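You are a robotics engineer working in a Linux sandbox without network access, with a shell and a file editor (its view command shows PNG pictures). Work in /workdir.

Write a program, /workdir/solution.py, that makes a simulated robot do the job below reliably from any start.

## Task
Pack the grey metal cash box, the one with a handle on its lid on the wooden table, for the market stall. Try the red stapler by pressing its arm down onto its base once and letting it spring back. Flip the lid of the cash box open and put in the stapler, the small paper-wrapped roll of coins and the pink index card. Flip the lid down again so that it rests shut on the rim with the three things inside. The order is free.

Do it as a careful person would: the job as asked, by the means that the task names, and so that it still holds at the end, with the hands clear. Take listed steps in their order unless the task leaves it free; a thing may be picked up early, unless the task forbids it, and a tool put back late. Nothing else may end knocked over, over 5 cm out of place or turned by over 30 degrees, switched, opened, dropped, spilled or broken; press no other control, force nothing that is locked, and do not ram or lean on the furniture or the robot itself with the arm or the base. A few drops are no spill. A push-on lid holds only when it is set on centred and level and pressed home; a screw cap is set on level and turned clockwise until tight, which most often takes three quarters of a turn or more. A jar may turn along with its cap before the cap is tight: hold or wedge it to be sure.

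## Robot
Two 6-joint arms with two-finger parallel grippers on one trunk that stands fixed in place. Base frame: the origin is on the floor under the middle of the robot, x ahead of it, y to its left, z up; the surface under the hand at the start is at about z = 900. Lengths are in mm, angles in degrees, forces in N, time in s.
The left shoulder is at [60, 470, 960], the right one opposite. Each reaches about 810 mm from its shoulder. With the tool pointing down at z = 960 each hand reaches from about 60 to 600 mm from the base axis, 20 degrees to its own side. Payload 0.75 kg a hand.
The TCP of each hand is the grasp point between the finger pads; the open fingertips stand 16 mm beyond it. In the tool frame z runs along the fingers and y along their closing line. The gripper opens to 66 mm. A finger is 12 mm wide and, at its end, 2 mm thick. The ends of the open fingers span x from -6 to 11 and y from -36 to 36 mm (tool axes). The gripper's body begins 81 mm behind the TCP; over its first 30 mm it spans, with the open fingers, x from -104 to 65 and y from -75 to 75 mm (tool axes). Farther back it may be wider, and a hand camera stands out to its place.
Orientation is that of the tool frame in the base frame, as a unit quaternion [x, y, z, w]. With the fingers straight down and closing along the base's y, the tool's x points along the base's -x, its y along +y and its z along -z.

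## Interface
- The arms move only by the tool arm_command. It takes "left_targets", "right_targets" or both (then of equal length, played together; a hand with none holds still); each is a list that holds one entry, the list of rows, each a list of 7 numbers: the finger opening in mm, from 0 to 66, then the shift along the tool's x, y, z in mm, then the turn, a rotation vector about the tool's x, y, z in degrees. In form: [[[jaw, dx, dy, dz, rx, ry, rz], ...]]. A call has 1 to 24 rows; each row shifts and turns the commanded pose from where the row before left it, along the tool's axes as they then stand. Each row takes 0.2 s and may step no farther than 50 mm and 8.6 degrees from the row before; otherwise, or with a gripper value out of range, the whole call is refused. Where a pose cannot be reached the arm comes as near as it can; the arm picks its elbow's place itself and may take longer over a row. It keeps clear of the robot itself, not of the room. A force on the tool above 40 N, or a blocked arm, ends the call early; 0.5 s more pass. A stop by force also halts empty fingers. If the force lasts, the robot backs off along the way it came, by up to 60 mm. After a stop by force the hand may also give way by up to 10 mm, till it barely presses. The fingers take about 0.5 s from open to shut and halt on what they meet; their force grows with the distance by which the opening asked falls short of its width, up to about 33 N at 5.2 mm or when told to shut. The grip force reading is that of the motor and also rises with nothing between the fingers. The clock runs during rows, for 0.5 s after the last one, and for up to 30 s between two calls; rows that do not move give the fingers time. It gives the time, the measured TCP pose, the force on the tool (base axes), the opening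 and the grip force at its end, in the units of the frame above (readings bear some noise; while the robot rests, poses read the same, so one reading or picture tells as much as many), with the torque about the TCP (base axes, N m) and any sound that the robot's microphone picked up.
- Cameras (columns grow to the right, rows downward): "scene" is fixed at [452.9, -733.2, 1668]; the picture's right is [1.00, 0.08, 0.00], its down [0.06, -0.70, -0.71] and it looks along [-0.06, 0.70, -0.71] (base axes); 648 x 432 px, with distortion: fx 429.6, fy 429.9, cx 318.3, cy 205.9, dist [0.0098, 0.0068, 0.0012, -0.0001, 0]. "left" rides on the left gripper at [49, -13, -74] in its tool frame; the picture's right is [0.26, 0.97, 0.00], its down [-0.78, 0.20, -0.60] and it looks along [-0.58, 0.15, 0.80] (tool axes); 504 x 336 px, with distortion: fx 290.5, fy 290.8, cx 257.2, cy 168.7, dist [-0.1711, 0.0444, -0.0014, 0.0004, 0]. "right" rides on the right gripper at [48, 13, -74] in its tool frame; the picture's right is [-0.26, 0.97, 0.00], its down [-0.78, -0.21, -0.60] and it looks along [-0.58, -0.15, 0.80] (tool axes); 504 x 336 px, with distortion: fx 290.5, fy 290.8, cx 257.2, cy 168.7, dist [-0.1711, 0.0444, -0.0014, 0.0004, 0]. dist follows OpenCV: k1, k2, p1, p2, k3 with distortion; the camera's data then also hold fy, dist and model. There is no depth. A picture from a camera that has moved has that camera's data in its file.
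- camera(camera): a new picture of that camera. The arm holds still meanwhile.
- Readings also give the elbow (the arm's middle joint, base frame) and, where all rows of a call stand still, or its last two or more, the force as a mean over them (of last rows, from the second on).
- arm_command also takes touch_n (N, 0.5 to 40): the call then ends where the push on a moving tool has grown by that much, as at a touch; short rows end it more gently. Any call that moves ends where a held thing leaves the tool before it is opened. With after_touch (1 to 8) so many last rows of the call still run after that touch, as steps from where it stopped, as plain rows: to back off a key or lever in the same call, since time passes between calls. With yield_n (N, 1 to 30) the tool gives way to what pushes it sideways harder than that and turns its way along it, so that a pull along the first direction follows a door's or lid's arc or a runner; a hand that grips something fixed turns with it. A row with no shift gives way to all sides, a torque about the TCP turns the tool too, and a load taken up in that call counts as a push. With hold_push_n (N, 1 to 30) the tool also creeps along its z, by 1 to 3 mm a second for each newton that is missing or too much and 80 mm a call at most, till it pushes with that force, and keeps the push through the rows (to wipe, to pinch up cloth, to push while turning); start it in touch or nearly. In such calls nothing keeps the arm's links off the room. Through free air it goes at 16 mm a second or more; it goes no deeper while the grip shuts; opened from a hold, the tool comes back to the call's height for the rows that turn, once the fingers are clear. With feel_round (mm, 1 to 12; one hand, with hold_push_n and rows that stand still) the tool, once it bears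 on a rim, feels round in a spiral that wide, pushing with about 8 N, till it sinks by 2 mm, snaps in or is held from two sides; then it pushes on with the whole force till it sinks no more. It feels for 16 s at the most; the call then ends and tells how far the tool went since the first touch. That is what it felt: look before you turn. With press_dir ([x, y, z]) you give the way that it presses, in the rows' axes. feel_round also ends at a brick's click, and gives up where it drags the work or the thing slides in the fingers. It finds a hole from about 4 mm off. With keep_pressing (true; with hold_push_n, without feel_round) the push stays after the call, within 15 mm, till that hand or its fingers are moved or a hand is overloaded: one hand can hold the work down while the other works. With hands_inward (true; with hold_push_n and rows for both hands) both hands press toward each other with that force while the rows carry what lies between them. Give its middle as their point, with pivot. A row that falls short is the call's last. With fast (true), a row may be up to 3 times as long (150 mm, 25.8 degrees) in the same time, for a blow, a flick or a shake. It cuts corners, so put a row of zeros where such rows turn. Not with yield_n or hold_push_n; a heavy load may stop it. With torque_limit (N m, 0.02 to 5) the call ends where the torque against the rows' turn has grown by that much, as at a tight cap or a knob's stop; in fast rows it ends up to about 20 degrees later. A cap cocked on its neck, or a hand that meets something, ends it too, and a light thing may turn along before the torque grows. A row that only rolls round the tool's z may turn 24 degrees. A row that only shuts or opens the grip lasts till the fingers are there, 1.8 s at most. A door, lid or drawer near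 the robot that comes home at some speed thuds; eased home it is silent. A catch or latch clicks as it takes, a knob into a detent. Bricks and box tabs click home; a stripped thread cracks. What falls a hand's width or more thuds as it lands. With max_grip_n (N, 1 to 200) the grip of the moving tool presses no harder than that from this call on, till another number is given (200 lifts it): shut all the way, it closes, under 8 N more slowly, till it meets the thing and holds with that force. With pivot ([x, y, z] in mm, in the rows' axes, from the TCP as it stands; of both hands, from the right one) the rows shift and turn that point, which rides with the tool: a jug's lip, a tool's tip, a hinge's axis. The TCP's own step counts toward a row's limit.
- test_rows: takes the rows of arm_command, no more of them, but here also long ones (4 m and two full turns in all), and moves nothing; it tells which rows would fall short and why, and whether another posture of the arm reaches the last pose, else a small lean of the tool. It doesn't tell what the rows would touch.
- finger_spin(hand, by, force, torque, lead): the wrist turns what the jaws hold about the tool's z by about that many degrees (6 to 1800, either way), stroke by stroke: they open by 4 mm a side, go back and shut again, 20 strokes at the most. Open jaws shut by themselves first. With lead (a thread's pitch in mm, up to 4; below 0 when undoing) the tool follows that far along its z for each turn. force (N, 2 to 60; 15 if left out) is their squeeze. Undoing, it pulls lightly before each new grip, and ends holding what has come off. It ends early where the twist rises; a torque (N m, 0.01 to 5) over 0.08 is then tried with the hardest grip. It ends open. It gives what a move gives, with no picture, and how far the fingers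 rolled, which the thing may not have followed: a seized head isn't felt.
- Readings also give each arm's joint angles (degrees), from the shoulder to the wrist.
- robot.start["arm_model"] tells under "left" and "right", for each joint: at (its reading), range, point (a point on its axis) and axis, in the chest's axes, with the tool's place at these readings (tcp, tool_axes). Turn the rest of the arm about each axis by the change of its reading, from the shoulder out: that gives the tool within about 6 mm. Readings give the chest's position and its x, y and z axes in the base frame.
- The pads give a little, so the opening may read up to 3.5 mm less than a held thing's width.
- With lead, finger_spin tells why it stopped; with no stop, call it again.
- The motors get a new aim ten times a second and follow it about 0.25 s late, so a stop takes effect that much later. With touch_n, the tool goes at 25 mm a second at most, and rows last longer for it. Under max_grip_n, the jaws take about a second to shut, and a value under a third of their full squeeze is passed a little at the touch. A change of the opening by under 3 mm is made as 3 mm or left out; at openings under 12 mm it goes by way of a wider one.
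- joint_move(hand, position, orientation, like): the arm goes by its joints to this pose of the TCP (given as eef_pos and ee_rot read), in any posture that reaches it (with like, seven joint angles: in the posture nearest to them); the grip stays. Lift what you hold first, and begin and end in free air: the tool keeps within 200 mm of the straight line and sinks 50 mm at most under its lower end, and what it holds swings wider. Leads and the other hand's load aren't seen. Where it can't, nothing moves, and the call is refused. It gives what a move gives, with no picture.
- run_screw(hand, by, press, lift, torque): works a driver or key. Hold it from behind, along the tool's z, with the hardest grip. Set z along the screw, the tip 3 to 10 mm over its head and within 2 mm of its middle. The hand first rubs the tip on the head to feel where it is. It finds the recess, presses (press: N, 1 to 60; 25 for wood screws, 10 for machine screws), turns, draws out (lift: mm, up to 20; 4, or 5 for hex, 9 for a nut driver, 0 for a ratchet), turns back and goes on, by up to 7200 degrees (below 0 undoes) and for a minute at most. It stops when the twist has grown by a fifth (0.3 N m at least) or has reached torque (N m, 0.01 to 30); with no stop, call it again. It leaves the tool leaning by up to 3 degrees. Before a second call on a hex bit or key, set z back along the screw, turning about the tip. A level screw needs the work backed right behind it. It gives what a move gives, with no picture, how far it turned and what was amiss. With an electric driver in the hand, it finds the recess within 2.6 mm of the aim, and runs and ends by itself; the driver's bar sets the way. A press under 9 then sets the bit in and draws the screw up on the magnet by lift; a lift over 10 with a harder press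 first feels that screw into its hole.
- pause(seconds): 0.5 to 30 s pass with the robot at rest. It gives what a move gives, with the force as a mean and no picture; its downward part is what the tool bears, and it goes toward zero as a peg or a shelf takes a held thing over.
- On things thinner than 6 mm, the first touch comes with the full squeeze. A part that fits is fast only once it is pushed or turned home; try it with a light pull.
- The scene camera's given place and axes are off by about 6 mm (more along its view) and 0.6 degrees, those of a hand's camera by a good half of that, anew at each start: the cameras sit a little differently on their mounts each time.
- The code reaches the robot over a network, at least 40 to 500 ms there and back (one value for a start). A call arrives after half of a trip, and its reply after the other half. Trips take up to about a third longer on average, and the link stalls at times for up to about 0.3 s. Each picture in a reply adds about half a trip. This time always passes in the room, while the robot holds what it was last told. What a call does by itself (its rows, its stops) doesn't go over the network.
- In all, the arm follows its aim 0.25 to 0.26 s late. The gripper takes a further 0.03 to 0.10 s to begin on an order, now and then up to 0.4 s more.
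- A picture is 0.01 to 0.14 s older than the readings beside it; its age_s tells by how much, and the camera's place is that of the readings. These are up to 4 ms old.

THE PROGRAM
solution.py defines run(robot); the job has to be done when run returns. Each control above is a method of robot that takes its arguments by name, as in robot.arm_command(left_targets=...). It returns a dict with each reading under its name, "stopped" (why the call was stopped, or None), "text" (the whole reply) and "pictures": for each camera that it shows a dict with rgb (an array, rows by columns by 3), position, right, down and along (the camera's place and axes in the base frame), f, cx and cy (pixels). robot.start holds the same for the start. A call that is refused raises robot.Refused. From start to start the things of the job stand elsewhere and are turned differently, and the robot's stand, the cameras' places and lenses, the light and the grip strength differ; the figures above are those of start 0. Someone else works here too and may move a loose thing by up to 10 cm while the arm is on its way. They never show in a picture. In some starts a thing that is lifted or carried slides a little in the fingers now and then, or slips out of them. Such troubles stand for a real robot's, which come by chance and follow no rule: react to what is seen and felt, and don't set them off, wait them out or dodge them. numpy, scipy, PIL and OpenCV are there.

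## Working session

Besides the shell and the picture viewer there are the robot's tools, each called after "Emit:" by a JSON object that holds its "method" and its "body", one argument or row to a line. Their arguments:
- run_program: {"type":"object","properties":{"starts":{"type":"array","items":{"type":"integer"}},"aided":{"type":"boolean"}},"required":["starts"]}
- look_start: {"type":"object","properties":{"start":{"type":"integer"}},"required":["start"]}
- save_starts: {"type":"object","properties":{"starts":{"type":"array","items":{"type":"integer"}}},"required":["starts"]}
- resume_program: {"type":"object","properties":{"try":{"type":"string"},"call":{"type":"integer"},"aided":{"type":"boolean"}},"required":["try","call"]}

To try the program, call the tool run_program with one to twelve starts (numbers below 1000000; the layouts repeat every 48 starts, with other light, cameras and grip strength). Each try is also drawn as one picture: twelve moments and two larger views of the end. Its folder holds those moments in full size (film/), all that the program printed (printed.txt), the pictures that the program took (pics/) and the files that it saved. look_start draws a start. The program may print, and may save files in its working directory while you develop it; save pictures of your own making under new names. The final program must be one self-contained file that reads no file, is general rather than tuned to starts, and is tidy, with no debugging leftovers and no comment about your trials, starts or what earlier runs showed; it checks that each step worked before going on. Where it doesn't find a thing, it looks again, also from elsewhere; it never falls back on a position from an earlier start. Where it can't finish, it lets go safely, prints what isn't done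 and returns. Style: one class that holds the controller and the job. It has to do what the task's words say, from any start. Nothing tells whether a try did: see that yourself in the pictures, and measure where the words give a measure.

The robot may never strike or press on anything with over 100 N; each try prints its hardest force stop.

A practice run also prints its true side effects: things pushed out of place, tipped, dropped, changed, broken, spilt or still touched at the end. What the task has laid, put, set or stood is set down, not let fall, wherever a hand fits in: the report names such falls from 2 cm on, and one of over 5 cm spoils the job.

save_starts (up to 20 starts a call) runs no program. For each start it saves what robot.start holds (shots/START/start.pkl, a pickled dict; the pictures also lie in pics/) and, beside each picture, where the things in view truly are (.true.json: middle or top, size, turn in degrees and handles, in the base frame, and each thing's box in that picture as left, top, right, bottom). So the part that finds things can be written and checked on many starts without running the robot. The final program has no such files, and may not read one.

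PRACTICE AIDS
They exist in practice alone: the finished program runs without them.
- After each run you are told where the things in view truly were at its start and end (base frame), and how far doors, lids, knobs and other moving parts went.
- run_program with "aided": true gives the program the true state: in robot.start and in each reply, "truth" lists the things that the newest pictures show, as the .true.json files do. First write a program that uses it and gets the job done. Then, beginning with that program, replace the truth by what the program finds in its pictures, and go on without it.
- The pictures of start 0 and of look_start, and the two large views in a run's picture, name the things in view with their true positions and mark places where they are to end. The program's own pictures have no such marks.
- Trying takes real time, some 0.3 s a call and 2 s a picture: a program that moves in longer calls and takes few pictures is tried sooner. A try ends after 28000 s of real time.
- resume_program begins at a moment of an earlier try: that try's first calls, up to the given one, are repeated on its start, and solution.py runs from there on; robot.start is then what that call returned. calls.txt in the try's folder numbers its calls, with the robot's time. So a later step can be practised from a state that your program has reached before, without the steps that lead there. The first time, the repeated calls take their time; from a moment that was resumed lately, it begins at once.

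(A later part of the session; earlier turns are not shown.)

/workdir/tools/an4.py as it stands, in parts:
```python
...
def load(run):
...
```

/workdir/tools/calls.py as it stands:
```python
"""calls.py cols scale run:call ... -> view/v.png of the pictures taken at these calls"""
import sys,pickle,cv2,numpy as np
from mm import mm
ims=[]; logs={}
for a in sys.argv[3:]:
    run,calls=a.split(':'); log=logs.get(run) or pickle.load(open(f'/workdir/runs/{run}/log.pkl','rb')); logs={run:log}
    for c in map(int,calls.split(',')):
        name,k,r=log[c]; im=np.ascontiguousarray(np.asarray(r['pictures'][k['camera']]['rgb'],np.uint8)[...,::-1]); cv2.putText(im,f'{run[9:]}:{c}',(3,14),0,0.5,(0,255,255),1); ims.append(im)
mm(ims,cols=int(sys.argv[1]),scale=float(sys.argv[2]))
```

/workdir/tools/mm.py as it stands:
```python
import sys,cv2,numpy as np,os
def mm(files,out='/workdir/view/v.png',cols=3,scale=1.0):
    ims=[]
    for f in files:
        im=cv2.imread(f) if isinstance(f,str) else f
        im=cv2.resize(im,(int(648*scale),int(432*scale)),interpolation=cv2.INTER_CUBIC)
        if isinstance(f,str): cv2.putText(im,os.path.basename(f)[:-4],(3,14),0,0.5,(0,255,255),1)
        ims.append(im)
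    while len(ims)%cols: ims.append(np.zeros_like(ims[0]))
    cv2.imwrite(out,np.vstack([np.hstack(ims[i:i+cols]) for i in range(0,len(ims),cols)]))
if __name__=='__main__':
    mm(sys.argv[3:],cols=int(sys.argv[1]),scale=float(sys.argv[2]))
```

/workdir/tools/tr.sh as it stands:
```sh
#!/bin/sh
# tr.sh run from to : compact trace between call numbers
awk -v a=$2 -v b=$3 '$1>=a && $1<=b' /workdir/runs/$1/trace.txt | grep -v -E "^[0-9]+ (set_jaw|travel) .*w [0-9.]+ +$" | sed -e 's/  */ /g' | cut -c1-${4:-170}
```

```bash
cd /workdir; for r in 22 39 0 25 15 9 44 17; do echo == $r; grep -B3 -E "SETBACK (try_stapler|open_lid|pack|shut_lid|slide_box)|stopped" runs/039_start$r/trace.txt | grep -v -E "SETBACK (take|set_aside|drag)|seam_shows|^--|travel|set_jaw" | sed 's/  */ /g' | cut -c1-150; done
```

```text
== 22
63 flick r [ 524 -278 1051] e [0 0 0] F [2 5 5] el84 w 65.8 cash[586,-315,927,-143,0] click 
64 gap_darkness -0.1701295 true lid -0.0
65 glide r [ 508 -253 993] e [-1 -1 2] F [2 1 5] el87 w 65.8 
65 << SETBACK open_lid the lid did not come up
79 flick r [ 524 -270 1043] e [0 0 0] F [ 3 12 3] el83 w 66.0 cash[589,-318,927,-143,0] lid17.8 
80 gap_darkness 0.37714666 true lid 17.7
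81 glide r [ 511 -252 992] e [0 1 2] F [3 2 4] el86 w 65.8 lid-0.0 click 
81 << SETBACK open_lid the lid did not come up
93 flick r [ 528 -281 1052] e [0 0 0] F [2 6 6] el82 w 65.8 cash[590,-319,927,-144,0] click 
94 gap_darkness -0.12147628 true lid -0.0
95 glide r [ 522 -270 1017] e [ 9 -14 27] F [ 4 -8 20] el85 w 62.4 
95 << SETBACK open_lid the lid did not come up
109 flick r [ 529 -278 1044] e [0 0 0] F [ 7 10 3] el82 w 65.8 click 
110 gap_darkness -0.14863577 true lid -0.0
111 glide r [ 515 -256 991] e [0 1 0] F [2 2 5] el85 w 65.8 
111 << SETBACK open_lid the lid did not come up
== 39
19 see l stapler True stap[-0.8 -1.8 0.8] cash[ 0. -0.9 0.7] lid 0.0
21 see l stapler True stap[-78.9 28. -54.4] cash[ 0.1 -1.1 1. ] lid 0.0
21 << SETBACK try_stapler the stapler has been moved
26 see l stapler True stap[-2.3 -3.3 0.5] cash[-1.2 -1.6 0.8] lid 0.0
26 << SETBACK try_stapler the stapler has been moved
43 glide l [426 219 959] e [-3 0 9] F [-2 -3 23] el84 w 13.9 arm7.0 
44 glide l [425 219 956] e [-4 0 12] F [-5 0 25] el85 w 14.1 arm8.6 thud 
45 glide l [425 218 955] e [-3 0 17] F [-6 0 33] el85 w 14.7 arm9.0 
46 glide l [426 218 962] e [0 0 0] F [-6 5 6] el85 w 14.1 stap[486,223,916,2,0] arm5.1 stopped in row 3 (left hand): the force on the tool passed i
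82 see r coin roll True coin[-4.3 2.6 -0.2] cash[-0.5 -2.8 0.4] lid 0.0
82 << SETBACK open_lid the coin roll has been moved
== 0
94 flick r [ 480 -191 1041] e [0 0 0] F [ 7 11 3] el71 w 65.9 cash[530,-235,927,-138,0] click 
95 gap_darkness -0.09377413 true lid -0.0
96 glide r [ 455 -171 989] e [ 0 0 -1] F [1 2 5] el73 w 65.9 
96 << SETBACK open_lid the lid did not come up
== 25
33 glide l [445 36 959] e [ 0 -3 23] F [-3 -1 30] el68 w 14.6 stap[511,27,916,-4,0] arm9.0 thud 
34 glide l [446 35 959] e [ 0 -3 29] F [-2 -2 34] el69 w 14.8 stap[512,27,916,-4,0] 
35 glide l [447 35 959] e [ 1 -4 35] F [-2 -3 39] el69 w 14.8 stap[513,26,916,-4,0] 
36 glide l [449 34 970] e [0 0 0] F [-5 7 5] el70 w 14.0 stap[514,25,916,-4,0] arm4.1 stopped in row 3 (left hand): the force on the tool passed i
107 see r coin roll False coin[-8.2 54.1 -1.1] cash[-0. -2.3 0.3] lid 0.0
107 << SETBACK open_lid the coin roll does not show where it was
173 flick r [ 569 -274 1042] e [0 0 0] F [11 -1 4] el75 w 65.7 cash[580,-204,927,5,0] click 
174 gap_darkness 0.12558419 true lid -0.0
175 glide r [ 564 -306 991] e [-2 0 1] F [4 1 4] el80 w 65.7 
175 << SETBACK open_lid the lid did not come up
229 see l index card True cash[-0.3 -2.3 -0.3] inde[-3.3 -1.6 -0.2] lid 105.0
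229 << SETBACK pack the card cannot be taken from where it lies
== 15
49 flick r [ 434 -224 1033] e [0 0 0] F [0 3 5] el124 w 66.0 cash[504,-246,927,-88,0] click 
50 gap_darkness 0.4450719 true lid -0.0
51 glide r [ 401 -227 990] e [ 0 0 -1] F [4 1 7] el131 w 66.0 
51 << SETBACK open_lid the lid did not come up
80 see l index card True inde[-2.8 -3.1 0.3] cash[-0.2 0.8 -0.2] lid 105.0
80 << SETBACK pack the index card has been moved
178 see r stapler True cash[ 2.4 2.5 -0.3] stap[-0.2 1. 0.2] lid 105.0
178 << SETBACK pack the stapler has been moved
226 see r cash box True cash[0.6 2.9 0.6] lid 0.0
226 >> slide_box [ 500. -246. 93.] t=444 cpu=34 real=610
226 << SETBACK slide_box the cash box cannot be turned
229 see r cash box True cash[0.3 2.9 0.6] lid 0.0
229 >> slide_box [ 500. -246. 93.] t=449 cpu=35 real=615
229 << SETBACK slide_box the cash box cannot be turned
232 see r cash box True cash[0. 2.8 0.6] lid 0.0
232 >> slide_box [ 500. -246. 93.] t=453 cpu=36 real=621
232 << SETBACK slide_box the cash box cannot be turned
235 see r cash box True cash[-0. 2.5 0.6] lid 0.0
235 >> slide_box [ 500. -246. 93.] t=458 cpu=37 real=627
235 << SETBACK slide_box the cash box cannot be turned
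238 see r cash box True cash[-0.1 2.7 0.7] lid 0.0
238 >> slide_box [ 500. -246. 93.] t=462 cpu=38 real=633
238 << SETBACK slide_box the cash box cannot be turned
== 9
32 glide l [362 92 950] e [0 2 0] F [ 3 -4 7] el75 w 13.9 
33 glide l [362 91 945] e [0 1 1] F [ 2 -4 7] el76 w 13.9 
34 glide l [ 363 92 1008] e [0 2 2] F [ -1 2 -10] el67 w 13.9 
34 << SETBACK try_stapler the stapler's arm did not go down onto its base
127 flick r [ 490 -120 1051] e [0 0 0] F [1 4 4] el75 w 65.7 cash[553,-146,927,-124,0] click 
128 gap_darkness 0.5063585 true lid -0.0
129 glide r [ 463 -108 992] e [ 0 -1 1] F [0 2 5] el80 w 65.7 
129 << SETBACK open_lid the lid did not come up
140 flick r [ 485 -113 1041] e [0 0 0] F [-1 11 2] el76 w 66.0 cash[557,-147,927,-124,0] lid17.2 
141 gap_darkness 0.63994104 true lid 16.9
142 glide r [ 463 -104 991] e [-1 -1 0] F [1 0 4] el80 w 65.7 cash[558,-148,927,-124,0] lid-0.0 click 
142 << SETBACK open_lid the lid did not come up
== 44
92 flick r [ 549 -210 1034] e [0 0 0] F [-3 6 5] el103 w 66.1 cash[634,-220,927,-106,0] lid15.0 
93 gap_darkness 0.50422853 true lid 14.9
94 glide r [ 520 -208 991] e [1 0 1] F [2 1 6] el110 w 65.7 lid-0.0 click 
94 << SETBACK open_lid the lid did not come up
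115 see r cash box True cash[-2.4 -0.2 -0.4] lid 0.0
115 lid_shows_shut True true lid -0.0
115 << SETBACK open_lid the lid did not stay open
== 17
28 glide l [402 259 961] e [-2 0 11] F [-7 4 23] el95 w 14.1 arm6.6 
29 glide l [401 259 957] e [-2 1 13] F [-7 4 25] el96 w 14.1 arm8.5 
30 glide l [401 259 956] e [-2 1 18] F [-5 3 37] el96 w 13.8 arm9.0 thud 
31 glide l [402 259 962] e [0 0 0] F [-6 4 9] el96 w 14.1 arm5.9 stopped in row 3 (left hand): the force on the tool passed i
67 see r coin roll True cash[-3.6 -2.2 0. ] coin[-6.8 -1.7 -2.9] lid 0.0
67 << SETBACK open_lid the coin roll has been moved
175 see r coin roll True cash[-0.3 2.8 -0.1] coin[ -7.6 36. -73.3] lid 105.0
175 << SETBACK pack the coin roll has been moved
182 see r coin roll True cash[-1.3 1.3 -0. ] coin[ 1.2 10.9 -0.5] lid 105.0
182 << SETBACK pack the coin roll has been moved
```

```bash
cd /workdir; grep gap_darkness runs/03[89]*/trace.txt | sed 's/runs.//; s/.trace.txt//' | awk '{print $1,substr($3,1,5),$6}' | tr '\n' ';'; echo; python3 - <<'E'
import pickle
for r in ('033_start504','034_start504','035_start504'):
    log=pickle.load(open(f'runs/{r}/log.pkl','rb'))
    for i,(n,k,x) in enumerate(log):
        if n=='camera':
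            T={t['name']:t for t in x.get('truth',[])}
            print(r,i,k['camera'],T.get('cash box',{}).get('tilt'),T.get('cash box lid',{}).get('now'),end='; ')
E
echo; sh tools/tr.sh 039_start44 104 135 130; grep -h -o "^[0-9]* *[a-z_]* .*cash\[[-0-9,]*\]" runs/039_start44/trace.txt | sed -E 's/ [lr] \[.*cash/ /' | tr '\n' ';'; for r in 0 39; do echo;  grep -h -o "^[0-9]* *[a-z_]* .*cash\[[-0-9,]*\]" runs/039_start$r/trace.txt | sed -E 's/ [lr] \[.*cash/ /' | tr '\n' ';'; grep ">> slide_box" runs/039_start$r/trace.txt; done
```

```text
038_start11:43 1.259 15.0;038_start15:79 0.561 -0.0;038_start15:99 0.863 13.8;038_start43:51 0.526 -0.0;038_start7:42 0.740 11.2;039_start0:95 -0.09 -0.0;039_start0:109 0.677 17.2;039_start15:50 0.445 -0.0;039_start15:66 0.706 14.4;039_start17:111 0.677 13.3;039_start22:64 -0.17 -0.0;039_start22:80 0.377 17.7;039_start22:94 -0.12 -0.0;039_start22:110 -0.14 -0.0;039_start22:127 0.507 15.9;039_start25:174 0.125 -0.0;039_start25:192 1.129 16.3;039_start39:157 1.046 16.5;039_start44:93 0.504 14.9;039_start44:111 0.467 -0.0;039_start44:130 0.721 13.6;039_start9:128 0.506 -0.0;039_start9:141 0.639 16.9;039_start9:160 0.529 17.8;
034_start504 5 right 0 -0.0; 034_start504 11 right 9 0.0; 034_start504 18 right 0 -0.0; 034_start504 24 right 0 -0.0; 034_start504 30 right 0 -0.0; 035_start504 5 right 0 14.1; 
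105 see r None False cash[-1.1 -1.2 0.3] lid 0.0
106 glide r [ 527 -211 960] e [0 0 2] F [-10 -8 3] el112 w 65.7 
108 glide r [ 544 -216 957] e [-1 0 -2] F [-13 -7 3] el109 w 65.7 
109 seam_shows True true lid -0.0
110 flick r [ 566 -221 1036] e [0 0 0] F [1 3 5] el101 w 65.7 cash[638,-221,927,-105,0] click 
111 gap_darkness 0.46706665 true lid -0.0
112 glide r [ 716 -265 1142] e [ 0 1 -3] F [-19 -8 -2] el63 w 65.7 
113 glide r [ 661 -262 1149] e [ 0 1 -2] F [20 8 1] el79 w 65.7 
113 >> inspect t=203 cpu=19 real=321
115 see r cash box True cash[-2.4 -0.2 -0.4] lid 0.0
115 lid_shows_shut True true lid -0.0
115 << SETBACK open_lid the lid did not stay open
115 >> recover t=206 cpu=20 real=328
116 glide r [ 490 -277 1255] e [ 1 2 -5] F [12 11 10] el72 w 65.7 
116 >> inspect t=209 cpu=20 real=330
118 see r cash box True cash[-1.6 -0.5 -0.1] lid 0.0
118 >> open_lid t=211 cpu=21 real=335
121 see r cash box True cash[-1. -1.5 -0.3] lid 0.0
124 see r None False cash[-1.1 -1.5 -0.3] lid 0.0
125 glide r [ 531 -214 957] e [-1 -1 -2] F [-11 -8 3] el110 w 65.7 
127 glide r [ 549 -218 959] e [-1 1 0] F [-14 -7 2] el108 w 65.7 
128 seam_shows True true lid -0.0
129 flick r [ 568 -220 1030] e [0 0 0] F [-3 4 6] el100 w 66.1 cash[653,-225,927,-104,0] lid13.7 
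130 gap_darkness 0.7218527 true lid 13.6
131 glide r [ 721 -268 1146] e [ 0 -1 0] F [-20 -8 -3] el61 w 65.7 cash[657,-226,927,-103,0] lid101.2 
132 glide r [ 666 -264 1151] e [ 1 -1 0] F [20 9 1] el77 w 65.7 cash[657,-226,926,-103,0] lid103.6 
132 >> inspect t=244 cpu=25 real=388
134 see r cash box True cash[-3.6 0.3 -0.2] lid 105.0
134 >> pack index card t=248 cpu=25 real=394
134 >> drag_card t=248 cpu=26 real=396
3 set_jaw [642,-208,926,-95,0];71  glide [642,-208,927,-95,0];74 glide [621,-217,927,-97,0];76 glide [617,-218,927,-107,0];77 glide [619,-216,927,-107,0];92 flick [634,-220,927,-106,0];110 flick [638,-221,927,-105,0];129 flick [653,-225,927,-104,0];131 glide [657,-226,927,-103,0];132 glide [657,-226,926,-103,0];257 glide [656,-226,926,-104,0];260 glide [637,-229,926,-109,0];261 glide [623,-232,926,-114,0];294 set_jaw [622,-232,926,-114,0];295 glide [615,-226,926,-115,0];297 glide [611,-214,926,-106,0];298 glide [609,-214,926,-106,0];
3 set_jaw [549,-229,926,-177,0];72  glide [549,-229,927,-177,0];75 glide [535,-235,927,-177,0];78 glide [529,-236,927,-138,0];79 glide [529,-235,927,-138,0];94 flick [530,-235,927,-138,0];108 flick [535,-239,927,-138,0];110 glide [537,-245,927,-136,0];198 glide [537,-245,926,-136,0];241 set_jaw [538,-246,926,-136,0];246 glide [523,-238,926,-142,0];247 glide [512,-232,926,-145,0];264 glide [511,-232,927,-145,0];267 glide [514,-225,926,174,0];268 glide [517,-221,927,174,0];269 set_jaw [517,-221,926,174,0];59 >> slide_box [ 536. -229.   43.] t=118 cpu=13 real=181
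249 >> slide_box [ 521. -210.   -5.] t=473 cpu=33 real=742

3 set_jaw [519,54,926,-171,0];154 glide [519,54,927,-170,0];156 flick [522,42,927,-170,0];158 glide [522,40,927,-170,0];266 set_jaw [522,40,926,-170,0];291  glide [522,40,926,-169,0];306 set_jaw [522,39,926,-169,0];309 glide [522,40,926,-169,0];311 glide [512,58,926,-173,0];312 glide [502,76,926,-178,0];
```

```bash
cd /workdir; for r in 44 0 39 22 25 15 9 17; do echo == $r; n=$(grep ">> shut_lid" runs/039_start$r/trace.txt | head -1 | cut -d' ' -f1); m=$(awk -v n=$n '$1>n && /inspect/{print $1; exit}' runs/039_start$r/trace.txt); sh tools/tr.sh 039_start$r $((m-5)) $m 400 | sed -E 's/ (stap|coin|inde)\[[-0-9,]*\]//g' | grep -v inspect; done; cd tools; python3 calls.py 5 0.48 039_start0:109 039_start15:66 039_start17:111 039_start22:80 039_start25:192 039_start39:157 039_start44:93 039_start9:141 038_start7:42 035_start504:5 034_start504:11,18 039_start0:95 039_start15:50 039_start22:64 039_start25:174 039_start44:111 039_start9:128
```

```text
== 44
256 glide r [ 660 -323 1108] e [-1 0 -2] F [16 6 -5] el92 w 4.9 lid68.2 
257 glide r [ 657 -323 1133] e [ 2 -2 -4] F [ -2 -3 -13] el81 w 66.1 cash[656,-226,926,-104,0] lid61.3 
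258 glide r [ 565 -300 1025] e [ 0 -1 -4] F [ 3 -1 5] el107 w 66.1 lid12.8 
259 glide r [ 560 -298 1004] e [ 0 0 -2] F [6 0 3] el110 w 66.1 lid5.5 
260 glide r [ 535 -292 1004] e [ 1 0 -1] F [21 8 -7] el113 w 65.7 cash[637,-229,926,-109,0] lid5.8 
261 glide r [ 506 -284 1013] e [-1 1 -1] F [14 8 -7] el117 w 66.1 cash[623,-232,926,-114,0] lid7.9 
== 0
242 glide r [ 516 -304 1112] e [ 1 -2 -2] F [-5 -8 3] el93 w 2.9 lid70.2 
243 glide r [ 513 -301 1131] e [ 1 -1 -6] F [ 2 2 -11] el82 w 65.9 lid60.6 
244 glide r [ 446 -236 1024] e [-2 -2 -4] F [2 1 4] el90 w 65.9 lid12.6 
245 glide r [ 445 -233 1003] e [ 0 -2 -3] F [ 0 -1 2] el91 w 65.9 lid5.4 
246 glide r [ 430 -215 1004] e [ 4 -3 -2] F [ -3 -18 -3] el89 w 65.5 cash[523,-238,926,-142,0] lid5.7 
247 glide r [ 406 -190 1015] e [0 2 1] F [ -6 -17 -1] el86 w 65.5 cash[512,-232,926,-145,0] lid-0.0 click 
247 set_jaw r [ 406 -190 1015] e [0 2 1] F [ -6 -17 -1] el86 w 65.5 click 
== 39
307 glide l [ 457 1 1109] e [ 0 2 -4] F [ 14 -11 -4] el92 w 3.4 lid68.6 
308 glide l [ 455 3 1132] e [-1 -1 -6] F [ 2 -2 -11] el82 w 65.9 lid60.4 
309 glide l [ 435 93 1023] e [-4 -3 -5] F [ 1 -2 5] el106 w 65.9 cash[522,40,926,-169,0] lid12.6 
310 glide l [ 437 101 1003] e [-1 -1 -2] F [ 1 -3 3] el108 w 65.9 lid5.5 
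311 glide l [431 125 999] e [-2 -2 -6] F [ 18 -16 -8] el112 w 65.9 cash[512,58,926,-173,0] lid4.2 
312 glide l [ 426 155 1008] e [-2 0 -5] F [15 -9 -8] el116 w 65.9 cash[502,76,926,-178,0] lid7.1 
== 22
252 glide r [ 561 -395 1111] e [ 2 -1 -3] F [ 4 -2 3] el91 w 2.7 lid69.3 
253 glide r [ 558 -392 1130] e [ 1 -1 -7] F [ 1 0 -13] el81 w 66.0 lid59.7 
254 glide r [ 500 -319 1025] e [-2 0 -3] F [3 2 4] el90 w 66.0 cash[598,-331,926,-143,0] lid13.2 
255 glide r [ 498 -316 1003] e [ 0 -1 -2] F [6 1 4] el92 w 66.0 lid5.7 
256 glide r [ 484 -300 1004] e [ 2 -6 -2] F [ -5 -18 -4] el91 w 66.0 cash[583,-324,926,-148,0] lid5.9 
257 glide r [ 464 -271 1013] e [-1 0 0] F [-10 -15 -1] el89 w 66.0 cash[578,-322,926,-149,0] lid-0.0 click 
257 set_jaw r [ 464 -271 1013] e [-1 0 0] F [-10 -15 -1] el89 w 66.0 click 
== 25
366 glide r [ 508 -171 1112] e [-1 2 -2] F [5 3 6] el85 w 2.7 lid69.5 
367 glide r [ 510 -176 1130] e [ 1 1 -7] F [ -1 0 -11] el75 w 66.1 lid59.7 
368 glide r [ 517 -266 1020] e [ 2 -1 -9] F [0 0 4] el82 w 66.1 cash[579,-193,926,4,0] lid11.6 
369 glide r [ 516 -271 1001] e [ 0 -1 -5] F [3 1 3] el83 w 65.9 lid5.1 
370 glide r [ 518 -296 1006] e [0 0 0] F [-18 2 -3] el82 w 65.7 lid-0.0 click 
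371 glide r [ 520 -326 1013] e [ 0 -1 -1] F [-19 3 -2] el81 w 65.7 
== 15
218 glide r [ 549 -167 1110] e [ 0 2 -3] F [14 15 -4] el99 w 2.8 cash[521,-242,926,-92,0] lid69.0 
219 glide r [ 546 -166 1130] e [ 1 2 -8] F [ 1 2 -12] el89 w 66.0 cash[521,-242,926,-91,0] lid59.7 
220 glide r [ 457 -167 1027] e [ 0 -1 -2] F [2 2 4] el107 w 66.0 lid13.9 
221 glide r [ 453 -166 1005] e [ 1 -1 -1] F [2 1 3] el109 w 66.0 lid6.4 
222 glide r [ 424 -164 1004] e [-1 1 -2] F [10 14 -3] el112 w 66.0 cash[519,-242,926,-91,0] lid-0.0 click 
223 glide r [ 395 -164 1011] e [-2 0 -3] F [ 9 14 -3] el115 w 66.0 
== 9
305 glide r [ 559 -228 1108] e [-1 2 -2] F [0 0 4] el87 w 4.6 lid69.1 
306 glide r [ 556 -227 1128] e [ 0 0 -9] F [ 1 0 -10] el74 w 66.0 lid59.4 
307 glide r [ 475 -178 1024] e [-2 -2 -5] F [2 0 4] el84 w 66.0 lid12.5 
308 glide r [ 473 -174 1003] e [ 1 0 -2] F [2 1 3] el85 w 66.0 lid5.6 
309 glide r [ 454 -166 1000] e [ 3 -7 -6] F [ 2 -14 -2] el85 w 66.0 cash[555,-157,926,-128,0] lid4.4 
310 glide r [ 424 -145 1011] e [-2 -1 -3] F [ 1 0 -9] el84 w 65.7 cash[549,-156,926,-130,0] lid-0.0 click 
310 set_jaw r [ 424 -145 1011] e [-2 -1 -3] F [ 1 0 -9] el84 w 65.7 click 
== 17
255 glide r [ 376 81 1109] e [ 0 2 -3] F [14 16 -5] el86 w 3.6 lid68.7 
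256 glide r [ 380 75 1131] e [ 1 0 -6] F [ -5 -3 -11] el74 w 66.0 lid61.2 
257 glide r [ 398 -15 1016] e [ -4 -1 -13] F [-19 -11 -3] el73 w 65.7 cash[458,69,926,14,0] lid9.9 
258 glide r [402 -21 998] e [-1 -1 -7] F [-15 -8 -1] el72 w 65.7 lid3.7 
259 glide r [ 408 -47 1002] e [-1 -2 -4] F [18 13 -4] el75 w 65.4 lid-0.0 click 
260 glide r [ 414 -76 1009] e [-1 -3 -5] F [20 11 -4] el77 w 65.4 
```

View /workdir/view/v.png

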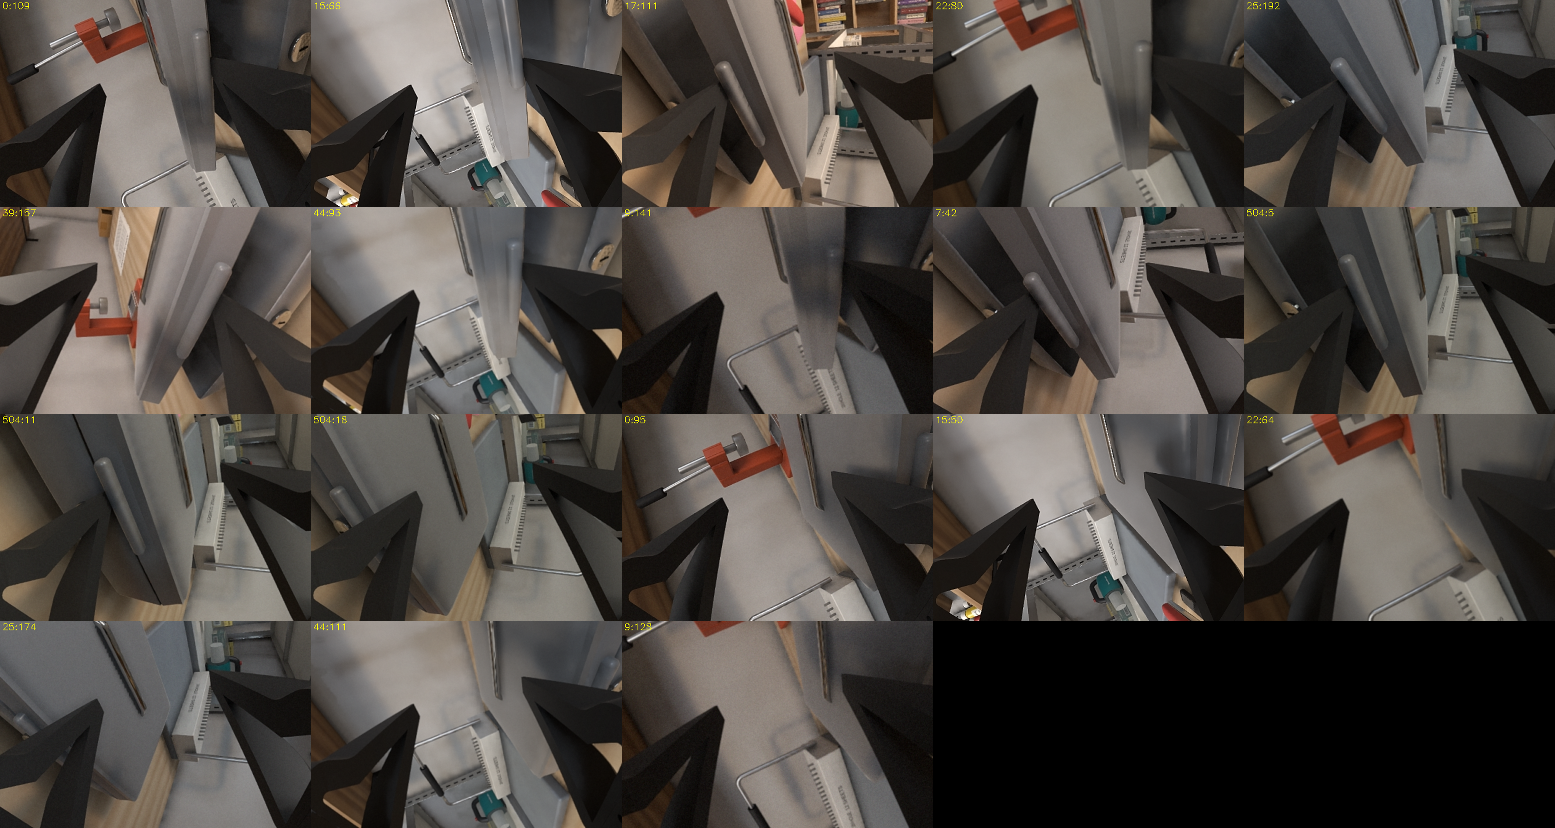

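```bash
cd /workdir; for r in 44 0 39 17; do n=$(grep ">> shut_lid" runs/039_start$r/trace.txt | head -1 | cut -d' ' -f1); echo -n "039_start$r:"; awk -v n=$n '$1>n && / see /{print $1}' runs/039_start$r/trace.txt | head -2 | paste -sd,; done > /tmp/a; cd tools; python3 calls.py 4 0.6 $(cat /tmp/a)
```

```text
(no output)
```

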